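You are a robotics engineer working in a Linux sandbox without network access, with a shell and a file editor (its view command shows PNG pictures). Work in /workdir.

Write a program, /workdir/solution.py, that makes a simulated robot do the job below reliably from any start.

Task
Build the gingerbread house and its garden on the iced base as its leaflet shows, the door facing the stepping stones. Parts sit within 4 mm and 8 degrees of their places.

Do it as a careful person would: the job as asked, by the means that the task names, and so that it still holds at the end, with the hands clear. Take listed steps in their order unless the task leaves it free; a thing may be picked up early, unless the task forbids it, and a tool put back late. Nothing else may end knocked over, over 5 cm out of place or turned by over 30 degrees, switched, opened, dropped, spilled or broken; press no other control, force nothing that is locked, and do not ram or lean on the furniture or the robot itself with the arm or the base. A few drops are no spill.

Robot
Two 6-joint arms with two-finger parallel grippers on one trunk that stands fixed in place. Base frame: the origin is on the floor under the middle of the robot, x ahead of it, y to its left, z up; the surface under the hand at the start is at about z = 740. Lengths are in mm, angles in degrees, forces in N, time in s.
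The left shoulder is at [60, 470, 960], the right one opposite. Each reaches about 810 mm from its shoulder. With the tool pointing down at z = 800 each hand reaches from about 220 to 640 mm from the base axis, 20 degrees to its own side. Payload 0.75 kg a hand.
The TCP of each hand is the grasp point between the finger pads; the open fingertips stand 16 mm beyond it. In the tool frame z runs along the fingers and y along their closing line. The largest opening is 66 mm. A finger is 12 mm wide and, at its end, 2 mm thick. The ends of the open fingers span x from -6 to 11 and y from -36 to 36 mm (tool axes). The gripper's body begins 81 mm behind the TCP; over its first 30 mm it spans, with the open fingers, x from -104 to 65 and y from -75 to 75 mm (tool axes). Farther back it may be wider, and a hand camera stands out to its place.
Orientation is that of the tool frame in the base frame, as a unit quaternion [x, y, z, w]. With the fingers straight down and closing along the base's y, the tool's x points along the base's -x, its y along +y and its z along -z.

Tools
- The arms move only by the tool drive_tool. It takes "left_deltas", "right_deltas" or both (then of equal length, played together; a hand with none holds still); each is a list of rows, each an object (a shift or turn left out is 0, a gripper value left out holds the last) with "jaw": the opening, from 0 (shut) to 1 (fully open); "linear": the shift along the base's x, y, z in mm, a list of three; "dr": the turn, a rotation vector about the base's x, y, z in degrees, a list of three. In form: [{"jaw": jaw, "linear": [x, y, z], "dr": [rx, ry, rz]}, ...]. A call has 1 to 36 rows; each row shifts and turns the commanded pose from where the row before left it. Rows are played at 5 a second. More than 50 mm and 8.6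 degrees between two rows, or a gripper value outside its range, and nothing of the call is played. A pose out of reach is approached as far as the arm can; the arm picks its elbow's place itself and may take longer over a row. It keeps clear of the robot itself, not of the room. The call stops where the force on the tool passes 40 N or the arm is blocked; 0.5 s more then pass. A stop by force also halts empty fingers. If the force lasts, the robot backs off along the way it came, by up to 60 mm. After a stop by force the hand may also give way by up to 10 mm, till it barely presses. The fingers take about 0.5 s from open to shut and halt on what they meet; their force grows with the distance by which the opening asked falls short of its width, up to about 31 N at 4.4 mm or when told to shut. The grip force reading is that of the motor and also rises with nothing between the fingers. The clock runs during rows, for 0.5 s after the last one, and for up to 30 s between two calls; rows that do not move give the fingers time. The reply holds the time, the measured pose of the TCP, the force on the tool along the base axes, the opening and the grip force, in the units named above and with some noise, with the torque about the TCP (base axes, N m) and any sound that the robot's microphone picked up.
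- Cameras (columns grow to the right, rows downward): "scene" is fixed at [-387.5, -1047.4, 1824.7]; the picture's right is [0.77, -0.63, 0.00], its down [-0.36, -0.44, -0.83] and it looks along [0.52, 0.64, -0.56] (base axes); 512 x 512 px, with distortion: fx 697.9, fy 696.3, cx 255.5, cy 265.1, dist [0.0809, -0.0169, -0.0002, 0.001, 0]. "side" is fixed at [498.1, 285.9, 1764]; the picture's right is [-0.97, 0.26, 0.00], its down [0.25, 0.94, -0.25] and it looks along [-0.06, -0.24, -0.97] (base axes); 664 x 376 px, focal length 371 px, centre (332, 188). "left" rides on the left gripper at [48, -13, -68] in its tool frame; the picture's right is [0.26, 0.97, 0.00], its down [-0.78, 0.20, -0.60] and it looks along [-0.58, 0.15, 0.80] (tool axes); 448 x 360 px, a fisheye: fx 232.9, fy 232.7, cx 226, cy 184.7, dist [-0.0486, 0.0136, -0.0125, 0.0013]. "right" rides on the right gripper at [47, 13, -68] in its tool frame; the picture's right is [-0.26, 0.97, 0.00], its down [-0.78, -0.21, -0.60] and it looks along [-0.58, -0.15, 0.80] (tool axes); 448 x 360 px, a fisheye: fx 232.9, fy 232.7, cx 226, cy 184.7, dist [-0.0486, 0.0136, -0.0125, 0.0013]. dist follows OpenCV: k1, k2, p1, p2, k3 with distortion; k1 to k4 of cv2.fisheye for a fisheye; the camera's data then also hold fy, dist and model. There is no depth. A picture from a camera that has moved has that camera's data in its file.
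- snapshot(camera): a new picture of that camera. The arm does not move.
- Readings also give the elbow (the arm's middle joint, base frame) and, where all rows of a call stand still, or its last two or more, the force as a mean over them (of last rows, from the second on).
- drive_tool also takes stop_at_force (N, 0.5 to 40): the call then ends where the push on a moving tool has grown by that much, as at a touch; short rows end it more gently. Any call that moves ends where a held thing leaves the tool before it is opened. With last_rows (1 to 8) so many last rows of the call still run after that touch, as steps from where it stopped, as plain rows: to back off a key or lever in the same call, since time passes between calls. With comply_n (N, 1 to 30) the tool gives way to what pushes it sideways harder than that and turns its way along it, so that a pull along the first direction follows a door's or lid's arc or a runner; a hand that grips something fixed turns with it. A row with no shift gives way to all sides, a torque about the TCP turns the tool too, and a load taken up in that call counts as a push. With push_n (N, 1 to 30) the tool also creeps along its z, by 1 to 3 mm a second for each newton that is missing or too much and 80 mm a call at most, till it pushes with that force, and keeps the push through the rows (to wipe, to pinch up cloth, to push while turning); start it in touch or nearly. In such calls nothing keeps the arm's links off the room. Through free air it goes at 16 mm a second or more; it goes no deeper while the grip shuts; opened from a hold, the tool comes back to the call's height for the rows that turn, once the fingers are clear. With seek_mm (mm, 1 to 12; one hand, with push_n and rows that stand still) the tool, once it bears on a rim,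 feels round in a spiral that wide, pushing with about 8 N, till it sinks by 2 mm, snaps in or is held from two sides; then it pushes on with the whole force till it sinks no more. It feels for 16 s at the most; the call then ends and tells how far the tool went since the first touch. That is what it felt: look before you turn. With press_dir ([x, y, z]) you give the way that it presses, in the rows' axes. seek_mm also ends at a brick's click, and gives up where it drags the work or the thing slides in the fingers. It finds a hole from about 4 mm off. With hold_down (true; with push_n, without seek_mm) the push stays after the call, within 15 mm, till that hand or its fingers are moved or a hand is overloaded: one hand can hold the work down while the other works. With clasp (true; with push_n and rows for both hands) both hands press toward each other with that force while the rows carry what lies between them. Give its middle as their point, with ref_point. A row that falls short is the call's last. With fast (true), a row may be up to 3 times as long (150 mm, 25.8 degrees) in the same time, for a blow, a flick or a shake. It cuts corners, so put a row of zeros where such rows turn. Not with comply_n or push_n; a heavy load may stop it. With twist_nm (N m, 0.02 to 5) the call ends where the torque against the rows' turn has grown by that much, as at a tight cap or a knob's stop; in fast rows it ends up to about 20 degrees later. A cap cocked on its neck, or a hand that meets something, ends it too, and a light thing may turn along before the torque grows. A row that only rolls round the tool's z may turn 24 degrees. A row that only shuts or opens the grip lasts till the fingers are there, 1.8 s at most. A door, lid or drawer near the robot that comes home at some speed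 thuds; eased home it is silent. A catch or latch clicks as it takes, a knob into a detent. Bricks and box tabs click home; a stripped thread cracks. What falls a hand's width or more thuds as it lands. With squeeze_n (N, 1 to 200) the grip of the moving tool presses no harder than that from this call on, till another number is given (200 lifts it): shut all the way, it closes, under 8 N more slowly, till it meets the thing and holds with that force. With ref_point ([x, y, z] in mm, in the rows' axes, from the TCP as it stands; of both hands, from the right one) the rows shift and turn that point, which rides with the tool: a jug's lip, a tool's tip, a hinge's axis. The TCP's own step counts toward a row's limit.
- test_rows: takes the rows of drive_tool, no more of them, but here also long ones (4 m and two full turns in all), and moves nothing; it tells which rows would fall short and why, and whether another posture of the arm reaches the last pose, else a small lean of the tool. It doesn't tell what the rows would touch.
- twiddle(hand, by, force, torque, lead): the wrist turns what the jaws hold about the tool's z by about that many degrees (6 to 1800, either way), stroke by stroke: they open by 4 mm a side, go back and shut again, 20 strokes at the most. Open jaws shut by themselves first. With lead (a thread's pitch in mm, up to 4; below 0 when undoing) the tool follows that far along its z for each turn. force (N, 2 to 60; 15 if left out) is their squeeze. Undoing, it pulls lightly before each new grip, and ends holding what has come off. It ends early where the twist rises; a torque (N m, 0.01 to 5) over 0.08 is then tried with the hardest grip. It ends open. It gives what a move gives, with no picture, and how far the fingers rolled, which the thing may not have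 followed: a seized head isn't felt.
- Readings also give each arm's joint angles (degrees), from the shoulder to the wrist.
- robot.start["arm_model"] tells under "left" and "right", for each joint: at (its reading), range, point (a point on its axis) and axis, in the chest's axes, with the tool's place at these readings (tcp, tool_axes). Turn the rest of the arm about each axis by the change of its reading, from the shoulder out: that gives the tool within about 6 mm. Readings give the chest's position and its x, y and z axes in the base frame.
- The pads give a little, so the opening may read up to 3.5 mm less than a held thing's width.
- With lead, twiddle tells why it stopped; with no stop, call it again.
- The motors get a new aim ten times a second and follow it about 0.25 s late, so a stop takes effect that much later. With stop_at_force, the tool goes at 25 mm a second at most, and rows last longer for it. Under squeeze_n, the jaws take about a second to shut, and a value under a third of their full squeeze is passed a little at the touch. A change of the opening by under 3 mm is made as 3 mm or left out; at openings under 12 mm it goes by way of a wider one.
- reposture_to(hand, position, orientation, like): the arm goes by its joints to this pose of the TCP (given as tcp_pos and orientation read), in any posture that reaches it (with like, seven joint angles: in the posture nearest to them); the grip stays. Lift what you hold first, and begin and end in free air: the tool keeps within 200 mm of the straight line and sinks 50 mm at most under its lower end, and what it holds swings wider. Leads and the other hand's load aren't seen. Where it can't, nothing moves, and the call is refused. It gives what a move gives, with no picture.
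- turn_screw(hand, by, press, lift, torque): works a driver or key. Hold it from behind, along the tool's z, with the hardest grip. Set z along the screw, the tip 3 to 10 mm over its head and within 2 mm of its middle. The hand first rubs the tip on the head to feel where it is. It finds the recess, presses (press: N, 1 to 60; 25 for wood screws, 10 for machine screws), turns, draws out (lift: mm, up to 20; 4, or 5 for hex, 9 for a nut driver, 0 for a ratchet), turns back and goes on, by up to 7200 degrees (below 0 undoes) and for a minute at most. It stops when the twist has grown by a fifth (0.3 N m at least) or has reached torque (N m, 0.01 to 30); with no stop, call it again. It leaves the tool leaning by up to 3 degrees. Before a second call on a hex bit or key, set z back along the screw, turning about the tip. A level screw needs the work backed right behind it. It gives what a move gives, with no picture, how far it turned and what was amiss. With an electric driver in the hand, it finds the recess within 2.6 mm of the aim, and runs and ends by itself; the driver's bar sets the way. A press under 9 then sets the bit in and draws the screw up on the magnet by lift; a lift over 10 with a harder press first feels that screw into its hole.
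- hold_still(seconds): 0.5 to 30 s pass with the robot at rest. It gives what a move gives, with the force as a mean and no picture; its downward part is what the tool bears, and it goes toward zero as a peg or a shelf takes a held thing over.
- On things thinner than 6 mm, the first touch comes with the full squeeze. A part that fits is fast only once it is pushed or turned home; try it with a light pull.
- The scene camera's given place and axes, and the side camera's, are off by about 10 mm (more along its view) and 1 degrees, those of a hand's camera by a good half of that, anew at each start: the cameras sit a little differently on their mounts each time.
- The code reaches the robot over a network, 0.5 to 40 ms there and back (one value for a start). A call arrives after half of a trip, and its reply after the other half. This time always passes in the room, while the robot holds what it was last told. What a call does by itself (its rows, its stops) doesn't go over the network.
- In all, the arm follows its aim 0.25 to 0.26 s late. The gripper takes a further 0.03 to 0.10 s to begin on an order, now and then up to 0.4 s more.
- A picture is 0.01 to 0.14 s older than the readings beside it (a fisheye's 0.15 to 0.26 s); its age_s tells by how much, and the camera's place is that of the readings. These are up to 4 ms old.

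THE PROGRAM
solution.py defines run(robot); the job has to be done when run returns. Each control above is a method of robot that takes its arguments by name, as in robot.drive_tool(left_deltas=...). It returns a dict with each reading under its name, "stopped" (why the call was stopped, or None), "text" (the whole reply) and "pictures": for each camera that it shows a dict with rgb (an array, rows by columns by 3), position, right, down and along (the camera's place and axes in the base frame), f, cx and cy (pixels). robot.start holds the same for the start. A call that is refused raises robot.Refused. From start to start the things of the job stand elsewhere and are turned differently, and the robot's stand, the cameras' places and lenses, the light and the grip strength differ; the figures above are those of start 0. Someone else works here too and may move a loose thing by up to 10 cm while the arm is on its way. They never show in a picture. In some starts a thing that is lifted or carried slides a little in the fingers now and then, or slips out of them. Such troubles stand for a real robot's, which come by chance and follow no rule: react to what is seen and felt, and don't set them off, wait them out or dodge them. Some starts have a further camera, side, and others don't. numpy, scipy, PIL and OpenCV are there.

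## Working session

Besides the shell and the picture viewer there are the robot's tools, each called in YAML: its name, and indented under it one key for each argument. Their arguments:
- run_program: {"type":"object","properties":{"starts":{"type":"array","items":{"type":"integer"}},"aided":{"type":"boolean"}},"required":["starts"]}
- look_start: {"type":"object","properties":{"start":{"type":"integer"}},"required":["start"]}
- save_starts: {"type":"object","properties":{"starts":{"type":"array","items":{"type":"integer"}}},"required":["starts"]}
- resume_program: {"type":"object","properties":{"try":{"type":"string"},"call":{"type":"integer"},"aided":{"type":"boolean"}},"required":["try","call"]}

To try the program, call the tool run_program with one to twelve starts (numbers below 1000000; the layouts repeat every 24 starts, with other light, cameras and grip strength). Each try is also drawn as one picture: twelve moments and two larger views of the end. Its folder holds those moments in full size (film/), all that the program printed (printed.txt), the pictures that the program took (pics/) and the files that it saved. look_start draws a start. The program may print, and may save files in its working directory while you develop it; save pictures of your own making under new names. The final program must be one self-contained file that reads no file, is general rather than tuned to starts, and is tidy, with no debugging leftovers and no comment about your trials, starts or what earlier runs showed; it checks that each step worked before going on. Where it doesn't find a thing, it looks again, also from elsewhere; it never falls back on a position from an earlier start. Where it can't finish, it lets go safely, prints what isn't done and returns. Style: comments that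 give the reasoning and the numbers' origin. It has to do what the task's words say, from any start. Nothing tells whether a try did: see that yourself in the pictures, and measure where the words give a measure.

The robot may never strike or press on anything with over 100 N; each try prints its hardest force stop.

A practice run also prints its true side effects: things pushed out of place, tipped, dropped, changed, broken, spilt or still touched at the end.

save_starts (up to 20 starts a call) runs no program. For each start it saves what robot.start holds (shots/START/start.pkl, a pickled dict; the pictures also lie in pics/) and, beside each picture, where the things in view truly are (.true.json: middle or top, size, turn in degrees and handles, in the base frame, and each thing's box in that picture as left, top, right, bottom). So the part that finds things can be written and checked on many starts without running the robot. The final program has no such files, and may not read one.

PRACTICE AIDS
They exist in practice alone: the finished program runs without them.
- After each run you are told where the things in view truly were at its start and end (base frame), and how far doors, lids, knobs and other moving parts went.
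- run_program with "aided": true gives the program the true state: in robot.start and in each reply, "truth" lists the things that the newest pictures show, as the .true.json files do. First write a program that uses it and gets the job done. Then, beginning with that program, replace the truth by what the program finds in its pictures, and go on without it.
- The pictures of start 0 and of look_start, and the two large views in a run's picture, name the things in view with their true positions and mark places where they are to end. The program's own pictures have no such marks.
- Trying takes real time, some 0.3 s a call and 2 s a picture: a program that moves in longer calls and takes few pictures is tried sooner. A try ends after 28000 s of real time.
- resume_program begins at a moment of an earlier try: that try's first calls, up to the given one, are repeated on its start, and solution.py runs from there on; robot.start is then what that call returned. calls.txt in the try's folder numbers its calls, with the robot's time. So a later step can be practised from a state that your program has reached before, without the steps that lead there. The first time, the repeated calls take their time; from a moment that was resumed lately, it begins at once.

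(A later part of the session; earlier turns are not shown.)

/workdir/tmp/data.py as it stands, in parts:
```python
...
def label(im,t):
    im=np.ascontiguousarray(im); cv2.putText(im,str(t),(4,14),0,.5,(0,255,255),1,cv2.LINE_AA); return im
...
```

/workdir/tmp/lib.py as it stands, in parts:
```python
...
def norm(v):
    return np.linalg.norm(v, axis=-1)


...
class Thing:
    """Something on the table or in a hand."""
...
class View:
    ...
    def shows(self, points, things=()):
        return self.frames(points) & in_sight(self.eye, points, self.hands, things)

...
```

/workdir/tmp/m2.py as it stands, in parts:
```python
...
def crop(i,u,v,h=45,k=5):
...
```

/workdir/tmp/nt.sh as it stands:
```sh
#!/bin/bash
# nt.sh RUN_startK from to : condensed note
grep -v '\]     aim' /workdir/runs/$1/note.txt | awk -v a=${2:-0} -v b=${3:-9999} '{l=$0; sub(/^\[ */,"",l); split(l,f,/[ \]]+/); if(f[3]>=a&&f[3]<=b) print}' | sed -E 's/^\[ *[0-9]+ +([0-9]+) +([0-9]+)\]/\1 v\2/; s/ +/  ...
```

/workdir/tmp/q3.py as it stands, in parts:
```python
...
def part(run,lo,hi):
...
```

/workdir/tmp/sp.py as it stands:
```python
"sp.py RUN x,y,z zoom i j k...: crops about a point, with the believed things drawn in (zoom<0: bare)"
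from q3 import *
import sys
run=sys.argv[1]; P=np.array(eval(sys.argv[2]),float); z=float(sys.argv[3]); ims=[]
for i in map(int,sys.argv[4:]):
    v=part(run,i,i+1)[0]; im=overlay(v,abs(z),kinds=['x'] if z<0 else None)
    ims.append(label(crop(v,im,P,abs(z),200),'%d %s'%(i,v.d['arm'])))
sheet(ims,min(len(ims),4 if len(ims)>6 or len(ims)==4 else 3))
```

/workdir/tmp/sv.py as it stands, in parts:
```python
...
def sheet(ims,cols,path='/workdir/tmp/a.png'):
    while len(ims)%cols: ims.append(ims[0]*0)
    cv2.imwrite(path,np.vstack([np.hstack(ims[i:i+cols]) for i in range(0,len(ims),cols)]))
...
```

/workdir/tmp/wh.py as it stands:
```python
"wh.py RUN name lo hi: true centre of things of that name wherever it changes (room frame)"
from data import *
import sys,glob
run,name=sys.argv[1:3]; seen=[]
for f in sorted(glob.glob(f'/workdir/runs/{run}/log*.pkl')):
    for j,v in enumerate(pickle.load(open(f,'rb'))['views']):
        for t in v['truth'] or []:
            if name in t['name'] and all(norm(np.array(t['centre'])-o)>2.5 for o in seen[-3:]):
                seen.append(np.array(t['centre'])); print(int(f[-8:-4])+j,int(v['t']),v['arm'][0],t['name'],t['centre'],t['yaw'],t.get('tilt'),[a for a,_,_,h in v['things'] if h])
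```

View /workdir/tmp/a.png

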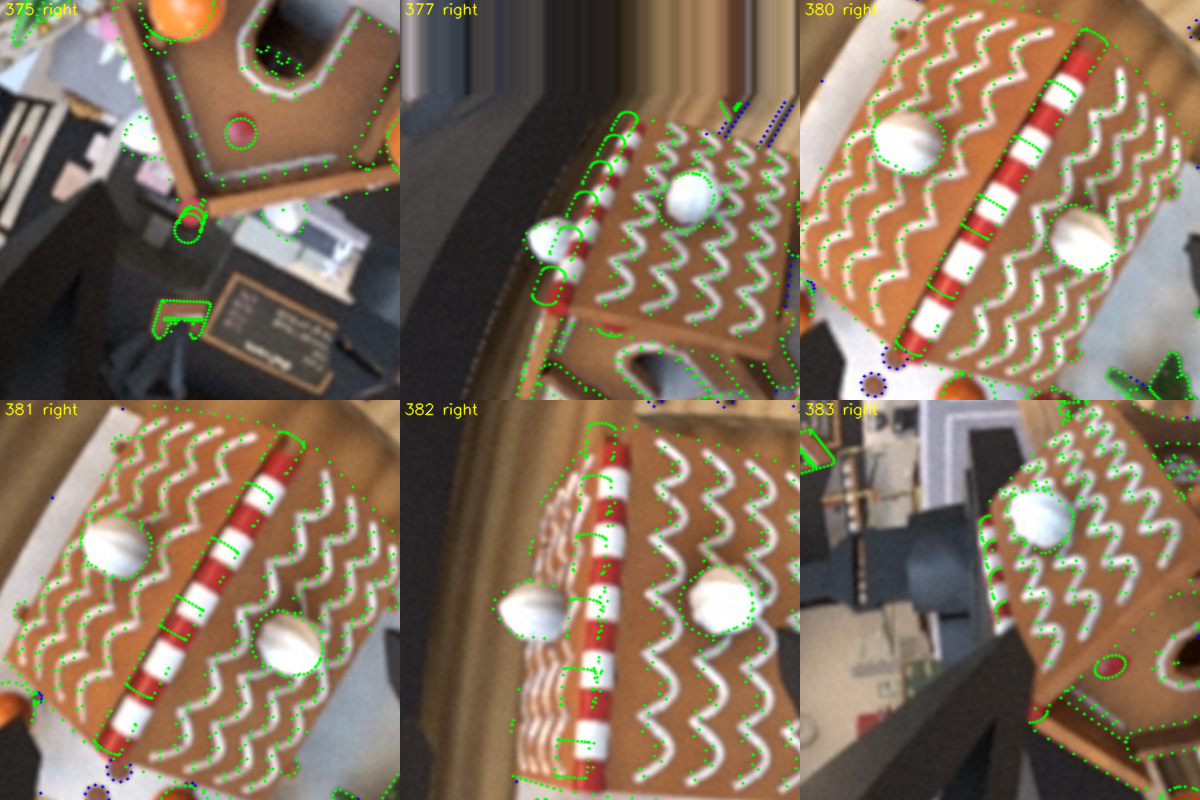

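```bash
cd /workdir/tmp; for d in ../runs/036_* ../runs/037_*; do echo "== ${d: -3}"; grep -A8 "lower candy" $d/note.txt | grep -E "AT |verify.*candy" | sed -E 's/ +/ /g' | cut -c1-140; grep "verify.*candy" $d/note.txt | tail -1| sed -E 's/ +/ /g' | cut -c1-140; done 2>&1 | cut -d']' -f2- | head -100
```

```text
== 134
 gauge v2 try0 m0.57 n202 [ 0.3 -0.7 0.5 0.1 1.3 0.7] AT [ 1.1 0.2 0.8 -1.4 -0.6 0.1]
 verify SEATED candy stick [360. 69. 858.]m0.70 n224 [ 1.2 0.7 -1.4 0.1 0.6 1.3]
 verify SEATED candy stick [360. 69. 858.]m0.72 n196 [ 0.6 0.6 -0.9 0. 0.2 0.4]
== 135
 gauge v2 try0 m0.75 n191 [-0. 0.4 -0. 0. 0.5 0.2] AT [-0.2 -1.4 0.5 0.5 -0.1 -0.1]
 verify SEATED candy stick [388. -45. 858.]m0.80 n223 [ 0.6 0.4 -0.9 0.1 0. -0.3]
 verify SEATED candy stick [388. -44. 858.]m0.69 n285 [ 0.2 0.3 -0.8 0. -0. -0.2]
== 136
 gauge v2 try0 m0.75 n181 [-0.2 0.1 0.1 -0. -1.2 0. ] AT [-0. -0.1 0.1 1.1 0. -0.1]
 verify SEATED candy stick [363. -59. 858.]m0.77 n224 [ 0.2 0. -1.2 0.1 0.2 -0.6]
 verify SEATED candy stick [363. -57. 858.]m0.70 n269 [ 0.4 -0.6 -1.5 -0.1 0. 0.4]
== 137
 gauge v2 try0 m0.56 n222 [-0. 0.1 1.3 0. -0.3 0.1] AT [-0.8 -3. -0.1 0.3 -0.3 0. ]
 verify SEATED candy stick [352. 66. 858.]m0.57 n240 [ 0. 1.2 -0.8 0.1 0.8 0.1]
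 verify SEATED candy stick [352. 67. 858.]m0.73 n217 [-0.4 0.6 -0.6 -0. 0.2 0.5]
== 138
 gauge v2 try0 m0.62 n188 [-0.2 0.4 0.9 -0.1 1.1 0.4] AT [-0.2 -0.4 -0.1 -1. -0.5 0.1]
 verify SEATED candy stick [ 562. -137. 858.]m0.67 n221 [-0.3 1.2 -1.2 0.1 0.5 0.2]
 verify SEATED candy stick [ 561. -137. 858.]m0.73 n146 [-0.5 0.6 -0.2 -0. -0.5 -0.6]
== 139
 gauge v2 try0 m0.77 n204 [ 0.1 0.1 0.8 -0.1 -0.2 -0.1] AT [ 0.7 -2.6 -0.1 -0.2 -0.3 0.3]
 verify SEATED candy stick [361. 6. 858.]m0.75 n220 [ 0.2 1. -1.6 0.1 0.7 0.3]
 verify SEATED candy stick [362. 8. 858.]m0.74 n253 [-1.1 -0.8 -1.1 -0. 0.2 0.6]
== 140
 gauge v2 try0 m0.69 n237 [-0.1 0.3 0.2 -0. 0.1 0.3] AT [-1. -0.5 1.2 -0.2 -0.2 -0.4]
 verify SEATED candy stick [324. 24. 858.]m0.75 n232 [-0.4 1.2 -0.7 0.2 -0. 0.6]
 verify SEATED candy stick [324. 24. 858.]m0.68 n200 [-0.3 1. -0.2 0.1 0. 0.7]
== 141
 gauge v2 try0 m0.74 n209 [-0.2 -0.1 0.4 0. -0.1 -0. ] AT [-0.1 -0.7 0.8 -0.1 0.1 -0.1]
 verify SEATED candy stick [366. 110. 858.]m0.66 n258 [-0.3 -1.4 -0.9 -0. 0.5 -0.2]
 verify SEATED candy stick [367. 111. 858.]m0.69 n301 [-2.7 -1.3 -1.1 -0. 0.4 0.1]
== 142
 gauge v2 try0 m0.69 n222 [-0.3 0.1 0.2 -0. -0.3 0.4] AT [ 0.6 0. 0.5 -0.3 0.1 0.1]
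 verify SEATED candy stick [369. 122. 858.]m0.66 n220 [-0.3 0.8 -1. -0. 0.5 -0.5]
 verify SEATED candy stick [369. 123. 858.]m0.73 n200 [-0.5 0.7 -0.8 -0. 0.2 0.4]
== 143
 gauge v2 try0 m0.75 n181 [-0.1 -0.6 0.3 0.1 -0.6 -0.1] AT [ 0.6 -0.2 0.7 -0.5 0.4 0.1]
 verify SEATED candy stick [393. 41. 858.]m0.68 n225 [-0.2 1.8 -1.4 0.2 0.6 -0.6]
 verify SEATED candy stick [392. 41. 858.]m0.73 n212 [ 0.2 0.1 -0.9 0.1 0.3 -0.7]
== 144
 gauge v2 try0 m0.78 n232 [-0. 0.5 0.4 -0. -0.2 -0. ] AT [ 0.3 -1.2 0.2 -0.1 0.5 0. ]
 verify SEATED candy stick [392. 21. 857.]m0.77 n237 [ 0.3 0.4 -0.6 -0. -0. 0.2]
 verify SEATED candy stick [393. 22. 857.]m0.68 n229 [-0.7 -0.4 -0.7 0. -0. 0. ]
== 145
 gauge v2 try0 m0.64 n189 [-0.2 0.3 0.4 0. -0.8 0.3] AT [ 0. -1.1 -2.1 1. -0.6 -0.1]
 verify SEATED candy stick [395. 52. 857.]m0.60 n239 [ 1.4 1.8 -0.9 0.2 0.1 -0.7]
 verify SEATED candy stick [395. 51. 857.]m0.63 n335 [ 0.9 0.7 -1. 0.1 0. -1.2]
== 146
 gauge v2 try0 m0.66 n162 [ 0.2 0.7 -0. -0.2 -0.2 -0.4] AT [-0.6 -1.4 -0.9 -0. -0.4 0.2]
 verify SEATED candy stick [296. -11. 858.]m0.64 n225 [ 1. -2.3 -1.1 -0. 0.4 -0.1]
 verify SEATED candy stick [297. -10. 858.]m0.64 n241 [ 0.1 -0.2 -0.4 -0. 0.2 -0.3]
== 147
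 gauge v2 try0 m0.73 n215 [ 0.1 0.3 0.8 -0.1 -0.7 0.1] AT [-0.2 -1.4 0.8 -0.9 0.3 -0.1]
 verify SEATED candy stick [383. 34. 858.]m0.75 n233 [ 0.1 0.7 -1.2 0.1 -0.1 0.4]
 verify SEATED candy stick [383. 34. 858.]m0.69 n214 [ 0.2 0.5 -1.2 0.4 -0. 0.5]
== 148
== 149
 gauge v2 try0 m0.73 n212 [-0.2 0.3 0.5 -0. -0.6 0.2] AT [ 0.8 -1.7 0.7 -0.7 0.2 0.1]
 verify SEATED candy stick [357. 119. 858.]m0.69 n257 [-0.4 -1.4 -1. 0. 0.2 -0.5]
 verify SEATED candy stick [357. 119. 858.]m0.74 n236 [-0.6 -0.4 -0.8 -0. -0. 0.6]
== 150
 gauge v2 try0 m0.55 n189 [ 0.1 -0.2 0.5 0.1 -1.2 -0. ] AT [-0.7 0.1 0.3 -1.2 0.2 -0.1]
 verify SEATED candy stick [370. 111. 858.]m0.65 n219 [-0.4 -1.1 -1.1 0.1 0.5 -1. ]
 verify SEATED candy stick [370. 110. 858.]m0.59 n226 [-1.2 -0.2 -1.9 0.1 0.8 0.1]
== 151
 gauge v2 try0 m0.73 n174 [-0. -0.1 0.4 0.1 0.5 -0.1] AT [-0.5 -0.5 0.1 -0.5 0.9 0. ]
 verify SEATED candy stick [347. -8. 858.]m0.75 n249 [-1.2 -1. -0.5 -0.2 -0.2 0.1]
 verify SEATED candy stick [346. -8. 858.]m0.59 n350 [-1.6 -1.3 -1. -0.3 -0.1 0.3]
== 152
 gauge v2 try0 m0.73 n206 [ 0.1 0.2 0.9 0. -0.3 0.5] AT [ 0.3 -2.4 -0.3 -0.2 -0.2 0. ]
 verify SEATED candy stick [340. -39. 858.]m0.69 n239 [-0.2 -1. -1.2 0.1 1.1 -0.3]
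 verify SEATED candy stick [341. -38. 858.]m0.70 n312 [-0.9 -1.3 -0.7 0. -0.1 -0.1]
== 153
== 154
 gauge v2 try0 m0.81 n219 [-0.3 -0.4 0.9 0.1 -0.4 0.2] AT [-0.4 -1.7 0.7 -0.4 -0.1 -0.1]
 verify SEATED candy stick [360. 2. 858.]m0.75 n223 [-0.8 0.4 -1.3 0.1 0.5 0.9]
 verify SEATED candy stick [359. 2. 858.]m0.78 n249 [-0.6 -0.2 -0.8 -0. 0.1 0.1]
== 155
 gauge v2 try0 m0.66 n211 [-0. 0.9 0.1 -0. -0.1 -0.1] AT [-0.9 2.6 1.9 -0.2 0.2 0. ]
 verify SEATED candy stick [336. 49. 857.]m0.74 n221 [ 0.4 -3.4 -0.8 -0.6 -0.1 -0.2]
 verify UNSEATED candy stick [338. 45. 850.]m0.81 n193 [ 0.5 -4.1 -3.1 0.5 -0.1 -0.5]
```

```bash
cd /workdir/tmp; cat > hs.py <<'E'
"hs.py RUN x,y,z lo hi n: small crops about a point from n of the views that show it"
from q3 import *
import sys
run=sys.argv[1]; P=np.array(eval(sys.argv[2]),float); lo,hi,n=map(int,sys.argv[3:6]); ims=[]
for a in range(lo,hi,60):
    for j,v in enumerate(part(run,a,min(a+60,hi))):
        T=[Thing(k,p) for k,p,_,_ in v.d['things'] if norm(Thing(k,p).centre-P)>25]
        if v.shows(P[None],T)[0] and norm(v.eye-P)<450:
            z=norm(v.eye-P)/233*1.1; ims.append(label(crop(v,cv2.resize(bgr(v),None,fx=z,fy=z),P,z,75),'%d %s'%(a+j,v.d['arm'][0])))
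ims=[ims[i] for i in sorted(set(np.linspace(0,len(ims)-1,n).astype(int)))]
sheet(ims,8)
E
python3 hs.py 037_start145 310,-63,760 56 296 32; W=140 bash nt.sh 037_start145 196 232 | grep -v -E "sight_base|verify SEATED (wall|wind|door|roof)"
```

```text
1344 v196 verify SEATED footed tree [268 94 782]m0.22 n144 [-4 -0.3 -0.2 -0.4 0.1 1.7]
1351 v197 inspect pointed tree [447 359 783]m0.72 n64 [1.8 -0.6 0.4 2.5 -0.9 -0.1]
1358 v198 pregrasp m0.34 n57 [-11.6 -0.7 0.1 3.3 -0.6 -0.8]
1369 v198 closed 4.1/6 force 29.6 [-0.6 -0.4 -0.3 -0 -0.1 0.2]
1372 v199 gauge v1 try1 m0.59 n49 [0.7 0.1 -3.5 -2 -0.3 -0.4] 
1372 v199 pick True pointed tree [448 359 810] left tilt 21 gap 4.1 slack 36
1386 v200 gauge v1 try0 m0.66 n48 [-0 0.5 0.2 -1.9 0.1 -0.7] 
1398 v202 gauge v2 try0 m0.67 n125 [-1.3 0.9 2.5 -0.8 0.1 -0] 
1398 v202 lower pointed tree left tilt 20 slack 26
1408 v204 gauge v2 try0 m0.63 n122 [0.2 0.7 -0.4 -1 -0.2 -0] AT [0.8 0.6 53.5 0.2 -0.5 -0.2]
1413 v206 gauge v2 try0 m0.47 n108 [-1.4 0.5 0.3 -1.2 1.2 -0.8] AT [-1.9 -1 29 0.4 1.8 0.7]
1421 v208 step TROUBLE the footed tree has been knocked [('step', 2801), ('build_in', 2766), ('seat', 2512), ('watch', 2432)]
1489 v218 follow base [358 80 748]m0.93 n435 [0.9 -0.9 0.3 0 0 0.2]
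1489 v218 follow rack [490 316 747]m0.94 n911 [1 -2 -1 0 -0 0]
1489 v218 follow block [494 -178 749]m0.02 n1572 [1.3 2.7 -0 0 -0 -1.9]
1510 v221 verify SEATED footed tree [269 94 782]m0.37 n218 [-3.5 -1.6 0.1 -2 -0.7 1.5]
1526 v224 verify UNSEATED footed tree [271 8 782]m0.21 n170 [-1 0.6 0 1.8 -0.2 -0.2]
1526 v224 verify SEATED candy stick [393 52 857]m0.66 n238 [3 1.2 -1 -0.5 -0 -0.7]
1538 v225 review done
1538 v225 take_stock missing []
1562 v227 gauge v2 try0 m0.65 n128 [2 0.8 0.3 -0.7 -0.5 -0.7] 
1569 v227 pregrasp m0.64 n129 [2.1 0.7 0.3 -0.8 -0.5 -0.6]
1582 v227 closed 3.4/6 force 33.1 [-0.4 -0.5 0.8 -0.1 -0.1 -0.3]
1587 v227 hand_over [303 -101 938]
1607 v229 gauge v2 try0 m0.55 n119 [0.2 0.6 0.8 -0.7 0.1 0.2] 
1612 v229 pregrasp m0.54 n120 [-3.5 0.5 -1.6 -0.8 -7.7 0.3]
1624 v229 closed 3.4/6 force 33.5 [-0.6 0.9 0.3 0.1 0.1 0.3]
1630 v229 hand_over [274 -52 941]
1638 v230 gauge v1 try0 m0.49 n59 [0.1 -0.3 2.1 -0.7 -0.7 -2.1] 
1654 v230 put_down [490 316 744]
1660 v231 inspect footed tree [271 7 782]m0.82 n78 [0.3 0.6 0.3 2.9 0.1 -0.4]
1674 v232 pregrasp m0.25 n73 [-2.8 1.4 0.2 5.3 0.2 -2.3]
1685 v232 closed 3.1/6 force 31.6 [-0.2 -0.3 -0.6 0 -0.1 -0.1]
```

View /workdir/tmp/a.png

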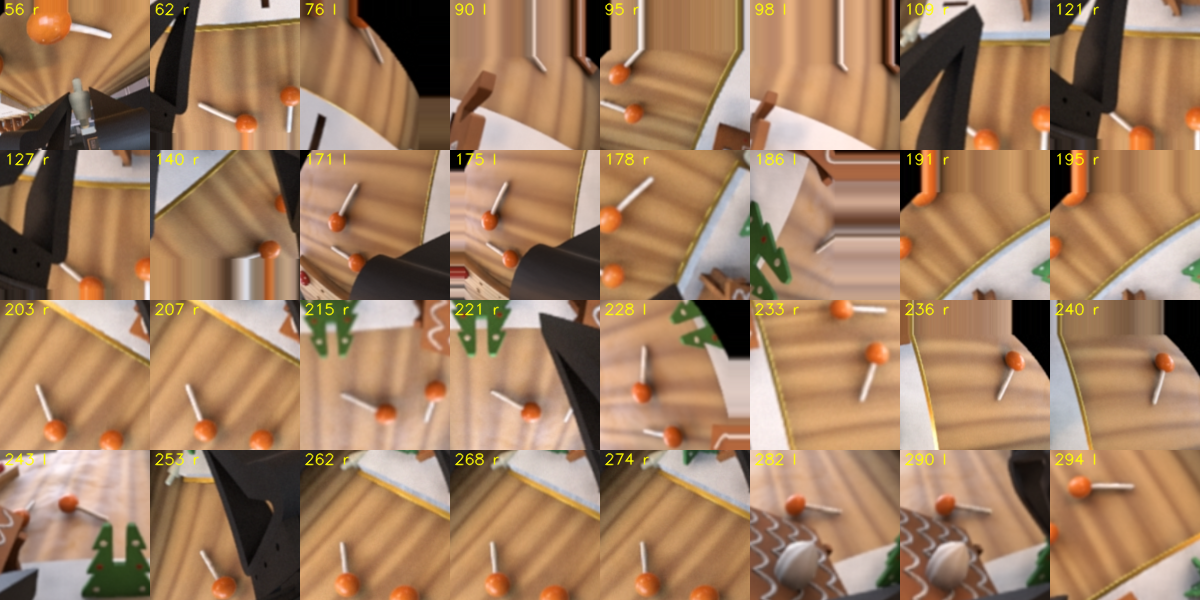

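```bash
cd /workdir/tmp; grep -n -E "TROUBLE|UNSEATED|STOP|take_stock|drag|put_down" ../runs/037_start146/note.txt | cut -c1-200 | sed -E 's/ +/ /g'; python3 wh.py 037_start146 "footed tree" | tail -32
```

```text
15:[ 684 285 34] put_down [285. 226. 740.]
16:[ 727 311 35] drag base [326. 22. 749.] [-140. -20. -0.]
18:[ 834 387 42] drag base [318. 21. 749.] [-80. 0. -0.]
273:[2963 1428 220] step TROUBLE the footed tree has been knocked [('step', 2801), ('build_in', 2766), ('seat', 2512), ('watch', 2432)]
278:[3176 1527 235] verify UNSEATED footed tree [277. 113. 781.]m0.76 n152 [ -0.5 -0.1 -0. -17.5 1.2 0.6]
287:[3202 1539 236] take_stock missing []
297:[3416 1640 241] put_down [463. 257. 742.]
298:[3418 1640 241] step TROUBLE no footed tree can be reached [('step', 2801), ('build_in', 2777), ('take', 2679)]
314:[3605 1766 257] take_stock missing []
489:[5425 2533 378] STOP stopped in row 1 (left hand): the force on the tool passed its limit at 40 N (the readings are from after the stop); the commanded pose is now the measured one
601:[6481 2906 444] sight_base TROUBLE the base is no longer where it was [('sight_base', 2414)]
623:[6719 3013 458] take_stock missing []
0 22 l footed tree half [382.0, 362.0, 779.0] -89.0 0 []
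0 22 l footed tree half [424.0, 273.0, 779.0] -89.0 0 []
150 1094 l footed tree half [423.0, 273.0, 802.0] -90.0 1 ['footed tree']
151 1106 l footed tree half [271.0, 114.0, 942.0] -89.0 0 ['footed tree']
152 1119 l footed tree half [381.0, 362.0, 779.0] -89.0 0 ['footed tree']
152 1119 l footed tree half [270.0, 114.0, 802.0] -90.0 1 ['footed tree']
154 1128 l footed tree half [270.0, 122.0, 790.0] -89.0 16 ['footed tree']
156 1135 l footed tree half [269.0, 114.0, 786.0] -89.0 1 ['footed tree']
157 1136 r footed tree half [381.0, 362.0, 779.0] -89.0 0 ['footed tree']
158 1140 l footed tree half [270.0, 113.0, 782.0] -89.0 0 ['footed tree']
164 1181 l footed tree half [382.0, 364.0, 804.0] -91.0 1 ['footed tree']
165 1190 l footed tree half [345.0, 118.0, 944.0] 91.0 1 ['footed tree']
166 1207 l footed tree half [346.0, 117.0, 813.0] 90.0 6 ['footed tree']
166 1207 l footed tree half [270.0, 113.0, 782.0] -89.0 0 ['footed tree']
168 1216 l footed tree half [346.0, 109.0, 789.0] 91.0 18 ['footed tree']
170 1223 l footed tree half [346.0, 113.0, 784.0] 92.0 2 ['footed tree']
216 1418 l footed tree half [282.0, 112.0, 780.0] -89.0 26 ['pointed tree']
259 1797 l footed tree half [281.0, 113.0, 804.0] -88.0 19 ['footed tree']
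260 1802 l footed tree half [268.0, 117.0, 943.0] -91.0 3 ['footed tree']
261 1812 l footed tree half [346.0, 113.0, 782.0] 91.0 0 ['footed tree']
261 1812 l footed tree half [270.0, 116.0, 808.0] -91.0 4 ['footed tree']
263 1825 l footed tree half [270.0, 107.0, 788.0] -92.0 17 ['footed tree']
265 1833 l footed tree half [270.0, 112.0, 785.0] -92.0 1 ['footed tree']
266 1834 r footed tree half [346.0, 113.0, 782.0] 91.0 0 ['footed tree']
267 1838 l footed tree half [271.0, 112.0, 781.0] -90.0 1 ['footed tree']
```

```bash
cd /workdir/tmp; grep -A14 -m1 -n "v21[01]\|  21[01]\]\| 210\]" ../runs/037_start146/note.txt | sed -E 's/ +/ /g' | cut -c1-150;  echo; sed -n 470,494p ../runs/037_start146/note.txt | sed -E 's/ +/ /g' | cut -c1-150; python3 sp.py 037_start146 270,113,810 2.2 212 213 214 215 216 217; cp a.png b.png; python3 sp.py 037_start145 272,18,810 2.2 202 203 204 205 206 207
```

```text
256:[2837 1390 210] sight_base m0.58 n80 [ 0.4 -0.4 0.1] | m0.18 n40 [0.6 1.3 0.1] | m0.98 n44 [ 0.2 -0.1 0.1]
257-[2838 1390 210] gauge v2 try0 m0.59 n112 [ 0.4 -0.1 -0.8 -1.3 0.6 -0.5] AT [ 0.8 -0.6 28. -0.2 0.4 0.2]
258-[2861 1398 212] sight_base m0.56 n80 [-0.6 0.1 0.1] | m0.30 n35 [0.5 1.7 0. ] | m0.98 n44 [ 0.2 -0.2 0.1]
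259-[2863 1398 212] gauge v2 try0 m0.54 n129 [-0.3 0.2 1. -0.7 0.4 -0.4] 
260-[2863 1398 212] lower pointed tree left tilt 20 slack 40
261-[2869 1402 212] aim [ 0.7 -0.4 70. ] err [ 0.5 -1.1 -0.5 -0.1 -0.3 0.2]
262-[2874 1404 212] aim [ 0.7 -0.4 61. ] err [ 0.4 0.1 -0.5 0.1 -0.3 0.2]
263-[2879 1406 212] aim [ 0.7 -0.4 54. ] err [0.5 0.7 0.4 0.1 0.2 0.2]
264-[2886 1408 214] sight_base m0.55 n80 [ 1.9 -0.7 0. ] | m0.25 n38 [-0.2 2.3 0. ] | m0.98 n46 [ 0.1 -0.1 0.1]
265-[2886 1408 214] gauge v2 try1 m0.65 n125 [-0.6 0.5 -0.4 -1.7 -0.8 0.3] AT [ 2.2 2.7 54.3 0.8 -0.7 -1.9]
266-[2897 1412 214] aim [ 0.7 -0.4 25. ] err [ 1.2 0.3 2.1 -0.1 0. -0.1]
267-[2909 1414 216] sight_base m0.57 n86 [-0.5 0.3 0.1] | m0.18 n40 [0. 1.4 0.2] | m0.98 n46 [ 0.2 -0.2 0.1]
268-[2910 1414 216] gauge v2 try0 m0.59 n104 [ 0.5 0.3 -0. -1.5 0.1 0.2] AT [ 1.9 -0.8 27.4 -0.4 0.1 0.2]
269-[2925 1417 216] aim [ 0.7 -0.4 -2. ] err [16. -1.2 15.4 -1.6 -1.1 1.7]
270-[2936 1420 218] sight_base m0.62 n72 [ 0.2 -3.3 0. ] | m0.13 n39 [-0.5 0.7 -0.3] | m0.90 n50 [0.3 0.1 0.3]

[5161 2411 362] inspect cap [ 426. -307. 766.]m0.89 n28 [-0.8 0.2 0. 0. 0.1 -0.3]
[5169 2416 363] pregrasp m0.75 n28 [ 0.7 0.4 0. 0. 0. -0. ]
[5191 2429 363] closed 27.4/28 force 3.8 [ 0.1 -0.6 -2. 0.2 0.1 -0.1]
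[5199 2433 364] gauge v1 try0 m0.72 n21 [ 0.4 -0.6 0.2 -0.2 -1.8 -0.3] 
[5199 2433 364] pick True cap [ 428. -307. 791.] right tilt 10 gap 27.4 slack 43
[5224 2444 365] gauge v1 try0 m0.76 n21 [ 0.3 -0.4 0.3 -0.7 -2.1 -0.3] 
[5266 2464 367] gauge v2 try0 m0.82 n48 [ 0. 0.4 -0.5 0.1 -1.7 -0.6] 
[5266 2464 367] lower cap right tilt 14 slack 7
[5271 2466 367] aim [-0. -0. 20.] err [-0.9 1.6 -5.3 0.5 -0. -0.1]
[5275 2468 367] aim [-0. -0. 11.] err [ 0.5 0.8 -1.5 -0. -0. 0.3]
[5289 2473 367] aim [-0. -0. 4.] err [-0.1 1.4 -0.5 0. 0. -0.2]
[5298 2475 369] gauge v2 try0 m0.78 n46 [-0. -0.3 -0.4 -2.3 2.1 -0.3] AT [-0.4 0.9 4.1 -2.6 1.8 -0.6]
[5308 2477 369] aim [-0. -0. -2.] err [ 0.2 -2.5 3.8 -0.4 0. -0.2]
[5322 2480 371] gauge v2 try0 m0.83 n46 [-0.4 0.3 -0.1 -1.8 0.7 0.2] AT [-0.2 -2.4 1.7 -1.5 1.4 -0.9]
[5344 2488 373] verify SEATED cap [371. 67. 788.]m0.94 n64 [-0.1 0.6 0.3 -0.2 0.2 -0.2]
[5372 2501 375] inspect fence [336. 317. 765.]m0.46 n124 [ 2.1 -2. 1.7 1.4 1.1 0.4]
[5389 2511 376] pick False fence [336. 317. 765.] left tilt 19 gap 31.6 slack 48
[5398 2517 377] inspect fence [337. 316. 763.]m0.43 n62 [-0. 0.4 -0.2 0.3 -0.2 0.2]
[5409 2522 378] pregrasp m0.00 n1 [0. 0. 0. 0. 0. 0.]
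[5425 2533 378] STOP stopped in row 1 (left hand): the force on the tool passed its limit at 40 N (the readings are from after the stop); the commande
[5428 2534 378] closed 6.6/6 force 0.2 [ 0.3 -0. -0.4 0.1 0.1 0. ]
[5437 2538 379] gauge v1 try2 m0.61 n34 [-2.7 0.3 6.9 -0.1 -1. 0.6] 
[5437 2538 379] pick True fence [337. 316. 781.] left tilt 20 gap 5.2 slack 46
[5486 2561 381] gauge v2 try0 m0.57 n146 [ 2. -0.5 -3.8 -1.7 1.6 0.2] 
[5505 2570 381] pregrasp m0.57 n146 [ 2. -0.5 -3.8 -1.8 1.5 0.2]
```

View /workdir/tmp/b.png

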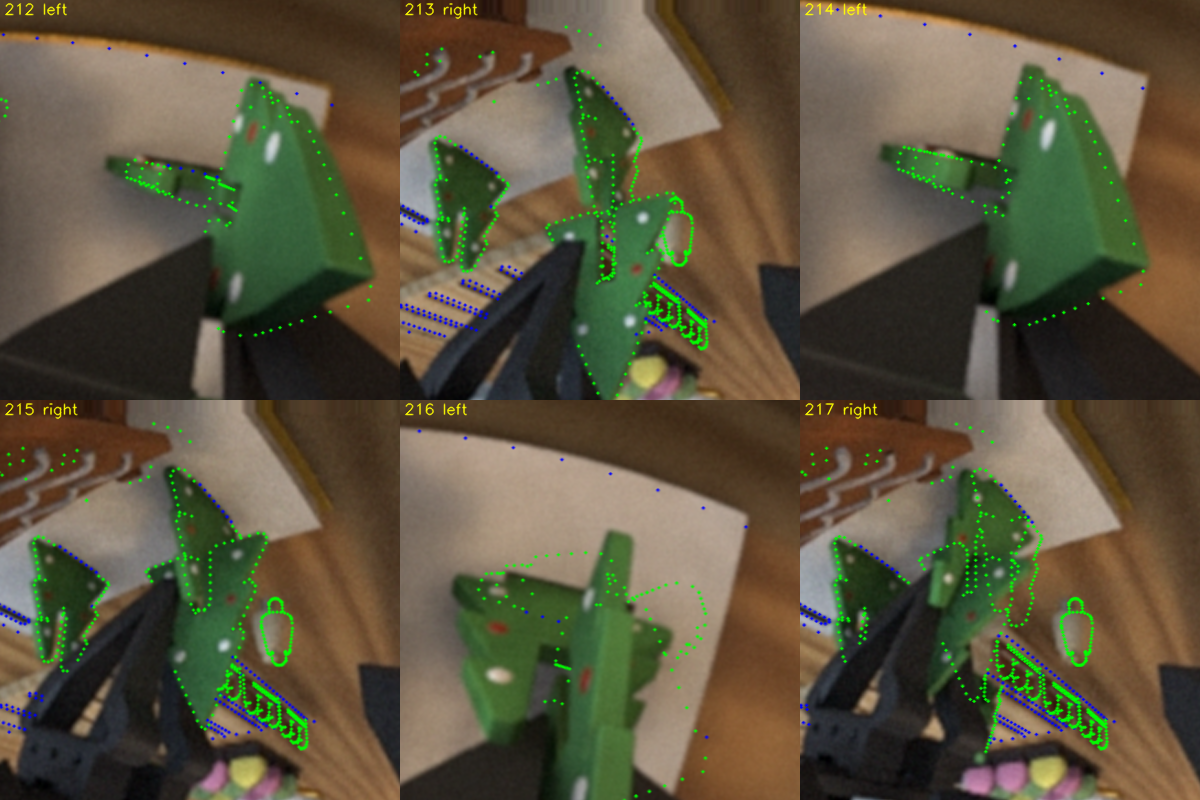

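```bash
cd /workdir/tmp; for d in ../runs/036_* ../runs/037_*; do echo -n "${d: -3}: "; for k in "wall" "window gable" "door gable" roof "candy stick" "footed tree" "pointed tree" stem lollipop cap fence; do echo -n "${k:0:4}=$(grep -c "lower $k" $d/note.txt) "; done; echo; done; for d in ../runs/036_* ../runs/037_*; do awk '/lower /{on=($0~/pointed/); if(on) printf "\n%s ", substr(FILENAME,18,3)} on&&/ AT /{sub(/.*AT /,""); gsub(/[\[\]]/,""); if($3>15&&$3<40) printf "[%s %s %s] ",$1,$2,$3; if($3<15) printf "end[%s %s %s]",$1,$2,$3} on&&/aim/&&/ (25|-2)\. *\] err/{sub(/.*err /,""); gsub(/[\[\]]/,""); printf "e%s ",$3}' $d/note.txt; done | paste - - | cut -c1-170
```

```text
134: wall=2 wind=1 door=1 roof=3 cand=1 foot=2 poin=3 stem=1 loll=4 cap=1 fenc=9 
135: wall=3 wind=1 door=1 roof=2 cand=1 foot=5 poin=3 stem=1 loll=12 cap=1 fenc=19 
136: wall=2 wind=1 door=1 roof=2 cand=1 foot=2 poin=2 stem=1 loll=4 cap=1 fenc=7 
137: wall=2 wind=1 door=1 roof=2 cand=1 foot=4 poin=4 stem=4 loll=2 cap=1 fenc=5 
138: wall=2 wind=1 door=1 roof=2 cand=1 foot=2 poin=2 stem=2 loll=2 cap=1 fenc=6 
139: wall=3 wind=1 door=1 roof=3 cand=1 foot=6 poin=2 stem=2 loll=2 cap=1 fenc=19 
140: wall=2 wind=1 door=1 roof=3 cand=1 foot=3 poin=4 stem=1 loll=2 cap=1 fenc=3 
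141: wall=2 wind=6 door=1 roof=2 cand=1 foot=2 poin=2 stem=1 loll=13 cap=1 fenc=7 
142: wall=2 wind=1 door=1 roof=2 cand=1 foot=2 poin=2 stem=1 loll=2 cap=1 fenc=3 
143: wall=2 wind=1 door=1 roof=3 cand=1 foot=3 poin=2 stem=1 loll=2 cap=1 fenc=7 
144: wall=3 wind=1 door=1 roof=3 cand=1 foot=2 poin=4 stem=1 loll=21 cap=1 fenc=3 
145: wall=4 wind=1 door=1 roof=2 cand=1 foot=3 poin=5 stem=0 loll=0 cap=0 fenc=0 
146: wall=2 wind=1 door=1 roof=4 cand=1 foot=3 poin=10 stem=1 loll=2 cap=1 fenc=8 
147: wall=4 wind=1 door=1 roof=2 cand=1 foot=2 poin=3 stem=1 loll=2 cap=1 fenc=3 
148: wall=0 wind=0 door=0 roof=0 cand=0 foot=0 poin=0 stem=0 loll=0 cap=0 fenc=0 
149: wall=2 wind=1 door=1 roof=2 cand=1 foot=2 poin=2 stem=1 loll=2 cap=1 fenc=3 
150: wall=2 wind=1 door=1 roof=2 cand=1 foot=2 poin=2 stem=1 loll=2 cap=1 fenc=3 
151: wall=2 wind=1 door=1 roof=2 cand=1 foot=1 poin=0 stem=0 loll=0 cap=0 fenc=0 
152: wall=4 wind=1 door=1 roof=2 cand=1 foot=2 poin=0 stem=0 loll=0 cap=0 fenc=0 
153: wall=2 wind=1 door=1 roof=2 cand=0 foot=0 poin=0 stem=0 loll=0 cap=0 fenc=0 
154: wall=2 wind=1 door=1 roof=3 cand=1 foot=2 poin=2 stem=1 loll=2 cap=1 fenc=3 
155: wall=3 wind=1 door=1 roof=2 cand=1 foot=5 poin=5 stem=1 loll=2 cap=1 fenc=1 
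	134 e-0.6 [0.5 0.5 24.8] e5.2 end[-0.9 1.2 2.8]
134 e-2.1 [0.7 -0.3 23.3] e3.4 end[-0.9 1.4 1.9]	134 e0.3 [-0. -0. 25.3] e3.1 end[0.7 -1.7 1.4]
135 e3.3 [-2.1 1.8 26.7] e2.4 end[-0.7 0.9 0.9]	135 e0.9 [0.4 0.8 26.8] e3.1 end[1.1 1.2 2.7]
135 e0.1 [1.2 -0.4 25.6] e2.7 end[0.4 0.1 2.1]	136 e-0.7 [0.4 0.9 24.3] e3.5 end[-1.1 -1.5 2.4]
136 e-0.8 [0.5 -0.5 24.] e1.9 end[-1. -0.6 -0.2]	137 e-2.2 [-1.3 -0.5 22.9] e3.3 end[-1. 2.5 1.4]
137 	137 e16.2 
137 e-2.1 [0.1 -0.3 23.4] e2.8 end[-0.1 0.7 -0.4]	138 e-0.7 [0.7 0.9 23.9] e2.2 end[-0.8 -1.3 1.1]
138 e-1.6 [-1.5 -0.8 23.9] e2.9 end[1.6 0.7 0.2]	139 e-0.2 [-0.6 -0.3 25.] e3. end[-1.3 -0.8 1.8]
139 e0.9 [-0.5 -0.5 25.8] e2.1 end[-0.2 0.2 0.1]	140 e-2.4 [0.8 0.8 23.5] e2.7 end[-1.7 -1.3 0.2]
140 	140 
140 e-3. [-0.6 0.8 21.5] e1.8 end[-1.5 -1.3 1.5]	141 e0.9 [0.9 0.8 25.6] e2.4 end[-1.4 0.4 0.8]
141 e1. [0.7 -0.9 27.] e4.1 end[0.6 0. 1.3]	142 e-0.3 [1.3 0.6 24.6] e2.9 end[0.3 -1. 0.6]
142 e1.9 [0.6 -1.1 26.3] e4. end[0.3 -0.5 1.1]	143 e-2.3 [0. 1.2 23.3] e3.9 end[1.3 0.4 1.1]
143 e-2.4 [0.7 -2.1 22.9] e2.8 end[0.2 -0.2 0.7]	144 e-0.1 [-2.1 -0.2 24.9] e3. end[2.4 0.9 1.8]
144 e-0.7 [0.5 -0.2 24.2] 	144 e0.3 [-1.2 0.9 25.3] 
144 e-0.2 [-1.1 0.7 26.1] e4.1 end[-0.9 0.2 2.]	145 e4.1 [-1.9 -1. 29.] 
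145 e0.1 [-0.1 1. 25.6] e3.8 end[2.2 1.9 2.7]	145 e-0.4 [-0.7 -1.9 25.1] 
145 e-1.1 [-2.4 -3.5 23.9] e1.8 end[1.8 1.4 2.]	145 e0. [-0.1 1.1 24.2] e3.8 end[1.3 -1.1 2.3]
146 e1.9 [1.2 1.2 27.5] 	146 e2.3 [0.7 2.5 27.9] 
146 e1.8 [0.7 0.8 27.6] 	146 e3. [0.1 -4. 29.2] 
146 e1.9 [0.8 -0.6 28.] 	146 e2.1 [1.9 -0.8 27.4] e15.4 [12.7 2.3 23.8] 
146 e-0.5 [0.1 -1.3 25.8] e2.3 end[1.3 2.3 3.3]	146 e-1.9 [1.6 -1.8 24.6] e2.1 end[1.4 1.2 2.9]
146 e-1.5 [0.1 -0.8 25.1] e2.3 end[0. 1. 1.5]	146 e-0.3 [-0.9 -0.2 25.2] e2.5 end[-1.5 -0.7 0.5]
147 e-0.7 [2.7 -1.3 24.6] e2.8 end[-1.3 -0.3 2.]	147 
147 e1.4 [-1.5 -0.4 26.6] e3.8 end[0.5 0.1 -0.8]	149 e-0.1 [0.7 -0.2 25.1] e3.1 end[-1.2 2.4 1.3]
149 e0.8 [1. -1.2 25.7] e2.2 end[-0.1 -0.7 0.8]	150 e-0.7 [-0.5 0.9 24.7] e2.7 end[-0.2 -0.8 1.3]
150 e1.1 [0.9 -0.4 26.7] e3.1 end[0.5 -0.7 0.8]	154 e-1.8 [0.2 -1.1 23.2] e3.1 end[0.8 0.7 1.4]
154 e-1.9 [-1.6 -1.2 23.1] e3.3 end[-0.7 -0. 2.4]	155 e-0.8 [-0.1 1.2 25.1] e3.1 end[0.5 0.6 1.8]
155 e14.3 [-5.5 0.8 39.2] 	155 e-0.2 [-0.6 0.6 24.7] e11.5 end[-2.9 2.1 7.9]
155 	155 e-3. [-1.4 -1.1 23.2] e3.9 end[-0. -0.5 2.1]
```

```bash
cd /workdir/tmp; sed -n '/^class Fit/,/^def agreements/p' ../src/e_vision.py; W=150 bash nt.sh 037_start155 38 67 | cut -c1-120; python3 sp.py 037_start155 463,-231,755 1.2 155 156 157 367 368 369
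```

```text
class Fit:
    """A thing's pose, fitted to pictures from a guess.

    `spread` tells how far off the guess may be, as six deviations along and about the axes of
    `pivot`. The result has `pose`, `count` (edge samples in sight), `share` (of them that lie
    on a fitting edge), `match` (how well that bears the pose out) and `information` (what the
    pictures tell of the six values).
    """

    def __init__(self, kind, guess, views, spread, others=(), pivot=None, edges=None):
        self.thing, self.guess, self.views, self.others = Thing(kind, guess), guess, views, others
        self.pivot, self.edges = guess if pivot is None else pivot, edges or EDGES[kind]
        self.spread, self.step = np.array(spread, float), np.zeros(6)
        self.information = np.zeros((6, 6))
        self.sights = [view.for_kind(kind, others) for view in views]
        self.search()
        for reach in (3.0, 2.0, 1.5):
            self.refine(reach)
        self.thing.pose = self.pose

    @property
    def pose(self):
        return self.pivot @ nudge(self.step) @ inverse(self.pivot) @ self.guess

    @property
    def evidence(self):
        """A third of the samples find some edge by chance; what counts is how many more do."""
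        return (self.match - 0.35) * self.count

    def traces(self):
        self.thing.pose = self.pose
        pivot = self.pivot @ shift(*self.step[:3])
        traces = [Trace(view, colour, edges, self.thing, pivot, self.others)
                  for view in self.sights for colour, edges in self.edges.items()]
        return [trace for trace in traces if len(trace.pixels)]

    def search(self):
        """Try many steps, then ever closer ones around the best, on ever sharper pictures."""
        random = np.random.default_rng(0)
        for blur, shares in ((3.0, (1.0, 0.45, 0.25)), (1.2, (0.2, 0.1, 0.05))):
            traces, best = self.traces(), np.zeros((1, 6))
            count = sum(len(trace.pixels) for trace in traces)
            if not count:
                return
            slopes = [trace.view.slope(trace.colour, blur) for trace in traces]
            for share in shares:
                size = 1200 if share == 1 else 300
                steps = np.vstack([best, best[random.integers(len(best), size=size)]
                                   + random.normal(size=(size, 6)) * self.spread * share])
                score = sum(t.agreement(steps, slope) for t, slope in zip(traces, slopes)) / count
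                score -= 0.003 * (((self.step + steps) / self.spread) ** 2).sum(1)
                best = steps[np.argsort(-score)[:12]]
            self.step = self.step + best[0]

    def refine(self, reach):
        traces = self.traces()
        colours = np.array([trace.colour for trace in traces for _ in trace.pixels])
        self.count, self.share, self.match = len(colours), 0.0, 0.0
        if self.count < 8:
            return
        offsets, sure = np.hstack([trace.offsets(reach) for trace in traces])
        rates = np.hstack([(trace.motion * trace.out).sum(-1) for trace in traces]).T
        prior, change = np.diag(self.spread ** -2), np.zeros(6)
        for _ in range(6):
            # Errors of neighbouring samples go together, so each counts as if good to 0.6 px.
            weights = sure / (1 + ((offsets - rates @ change) / (0.35 * reach)) ** 2) / 0.6 ** 2
            self.information = rates.T @ (rates * weights[:, None])
            change = np.linalg.solve(self.information + prior,
                                     rates.T @ (weights * offsets) - prior @ self.step)
        self.step = self.step + change
        hits = np.minimum(2 * sure, 1) * (np.abs(offsets - rates @ change) < 1.0)
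        self.match = self.share = hits.mean()
        if self.thing.kind == 'lollipop':   # its ball fits any pose: the stick has to show as well
            self.match = min(hits[colours == colour].sum() / max((colours == colour).sum(), 20)
                             for colour in self.edges)


def stick_scores(view, balls, ways):
    """How well a view shows a stick that runs from each ball that way: as a pale band with an edge
    on either side, which stops at the stick's end or where it enters the icing.
    """
    length = np.minimum((balls[:, 2:] - TABLE - BASE_TOP) / np.maximum(-ways[:, 2:], 0.01), BALL)
    ticks = np.hstack([14 + (length - 16) * np.linspace(0, 1, 19), length + span(3, 9, 2)])
    points = balls[:, None] + ticks[..., None] * ways[:, None]
    middle, sideways = view.project(points), unit(np.cross(ways[:, None], points - view.eye))
    out = view.project(points + STICK_RADIUS * sideways) - middle
    logs, product = np.log(cv2.GaussianBlur(view.rgb, (0, 0), 0.6) + 20), 1.0
    for side in (out, -out):
        outer, inner = (sample(logs, middle + side + k * unit(side)) for k in (0.6, -0.6))
        product = product * norm(outer - inner) / (norm(outer - inner) + 0.15)
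    pale = np.minimum(2 * sample(view.likeness('paper'), middle), 1)
    band = np.sqrt(product) * pale - 0.12   # that much comes of the grain alone
    abreast = norm(np.cross(ways, unit(balls - view.eye)))[:, None]   # else it hides behind its ball
    seen = view.frames(points) & (ticks * abreast > BALL_RADIUS + 1)
    return (band * seen) @ np.r_[np.ones(19), np.full(4, -1.5)] / 19


def find_stick(views, pose):
    """A lollipop's pose from a guess that is good for its ball, and how well each view shows it."""
    random, first = np.random.default_rng(0), -pose[:3, 2]
    ways = unit(first + random.normal(size=(6000, 3)) * np.geomspace(0.05, 2, 6000)[:, None])
    shifts = np.zeros_like(ways)
    for spread in (0.05, 0.025, 0.012, 0.006, 0):
        scores = np.array([stick_scores(view, pose[:3, 3] + shifts, ways) for view in views])
        doubt = 0.006 / len(views) * np.minimum(angle_between(ways, first), 40)
        best = np.argsort(doubt + 0.01 * norm(shifts) ** 2 - scores.sum(0))[:16]
        # The best stay, and others are drawn near them: turned about the ball or about the end.
        picks, changes = np.r_[best, random.choice(best, 500)], random.normal(size=(2, 516, 3))
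        about_ball, about_end = changes * spread * (np.arange(516) >= 16)[:, None]
        shifts = shifts[picks] + 15 * about_end
        ways = unit(ways[picks] + about_ball - 0.37 * about_end)
    swing = unit(np.cross(first, ways[0])) * angle_between(first, ways[0])
    return moved(pose, np.r_[shifts[0], swing]), scores[:, best[0]]


def mosaic(views, colours, ground, others=()):
    """The likeness to each colour at a level grid of points, from the views that show it best."""
    coarse = ground[::4, ::4]
    total, maps = 1e-12, np.zeros((len(colours), *ground.shape[:2]), np.float32)
    for view in views:
        # Near and steep views show the most, and smear upright things the least.
        weight = ((view.eye[2] - coarse[..., 2]) * 250 / norm(coarse - view.eye) ** 2) ** 8
        weight *= view.shows(coarse.reshape(-1, 3), others).reshape(weight.shape)
        weight, pixels = (cv2.warpAffine(np.float32(a), np.eye(2, 3) * 4, ground.shape[1::-1],
                                         borderMode=cv2.BORDER_REPLICATE)
                          for a in (weight, view.project(coarse)))
        total = total + weight
        maps += weight * [sample(view.likeness(colour), pixels) for colour in colours]
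    return maps / total


def sweep(kind, rest, views, others=(), count=3, allowed=None):
    """Likely poses, best first, for a thing that lies as in pose `rest`, anywhere on the table.

    The views are laid onto the level of its edges and matched with those edges at every yaw.
    `allowed` tells for a grid of points where the thing's middle may be.
    """
    thing = Thing(kind, rest)
    size, rest = norm(thing.size), moved(rest, thing.centre * [-1, -1, 0])
    cell = 3.0 if size > 90 else 2.0 if size > 60 else 1.6
    marks, is_round = {}, SOLIDS[kind][0].thick is None and abs(rest[2, 2]) > 0.99
    for colour, edges in EDGES[kind].items():
        if is_round:   # of its rims only the widest stands out from above
            edges = edges[norm(edges[:, :2]) > 0.8 * thing.size[0]]
        points, out, _ = showing(edges, apply(inverse(rest), rest[:3, 3] + [30, 20, 3000]))
        if len(points):
            marks[colour] = apply(rest, points), out @ rest[:3, :3].T
    level = np.median(np.vstack([points for points, _ in marks.values()])[:, 2])
    ground = np.stack(np.broadcast_arrays(span(150, 850, cell), span(-560, 540, cell)[:, None],
                                          level), -1)
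    maps = [cv2.GaussianBlur(image, (0, 0), 0.8) for image in mosaic(views, marks, ground, others)]
    half = int(size / cell) + 6
    best, best_yaw = np.zeros(ground.shape[:2], np.float32), np.zeros(ground.shape[:2])
    for yaw in [0] if is_round else np.linspace(0, 360, int(2.6 * size / cell), endpoint=False):
        score = 0.0
        for image, (points, out) in zip(maps, marks.values()):
            stencil = np.zeros((2 * half + 1,) * 2, np.float32)
            for cells, weight in ((-1, 1.0), (1, -0.5), (3, -0.5)):
                spots = np.int32(np.round(apply(turn(2, yaw), points / cell + cells * out))) + half
                np.add.at(stencil, (spots[:, 1], spots[:, 0]), weight / len(spots) / len(marks))
            score = score + cv2.filter2D(image, -1, stencil)
        best_yaw[score > best], best = yaw, np.maximum(best, score)
    if allowed:
        best *= allowed(ground)
    poses = []
    while len(poses) < count and best.max() > 0.04:
        row, column = np.unravel_index(best.argmax(), best.shape)
        poses.append(flat(*ground[row, column, :2], best_yaw[row, column], 0) @ rest)
        cv2.circle(best, (int(column), int(row)), int(min(size / 2, 30) / cell) + 2, 0, -1)
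    return poses


def agreements(kind, poses, views, blur):
300 v38 gauge v1 try0 m0.93 n27 [0.8 0.5 -0.4 0 -0 -0] sc [0.6] turn 7 
309 v38 put_down [293 -131 751]
328 v39 drag base [559 -14 748] [-200 40 -0]
382 v45 find_holder base [560 -13 748] 2
405 v46 drag base [560 -13 748] [-200 40 -0]
458 v52 find_holder base [561 -13 748] 2
480 v53 drag base [561 -13 748] [-200 40 -0]
532 v59 find_holder base [562 -14 749] 2
553 v60 drag base [562 -14 749] [-220 40 -0]
612 v66 find_holder base [563 -14 748] 2
646 v67 drag base [371 23 748] [-220 40 -0]
```

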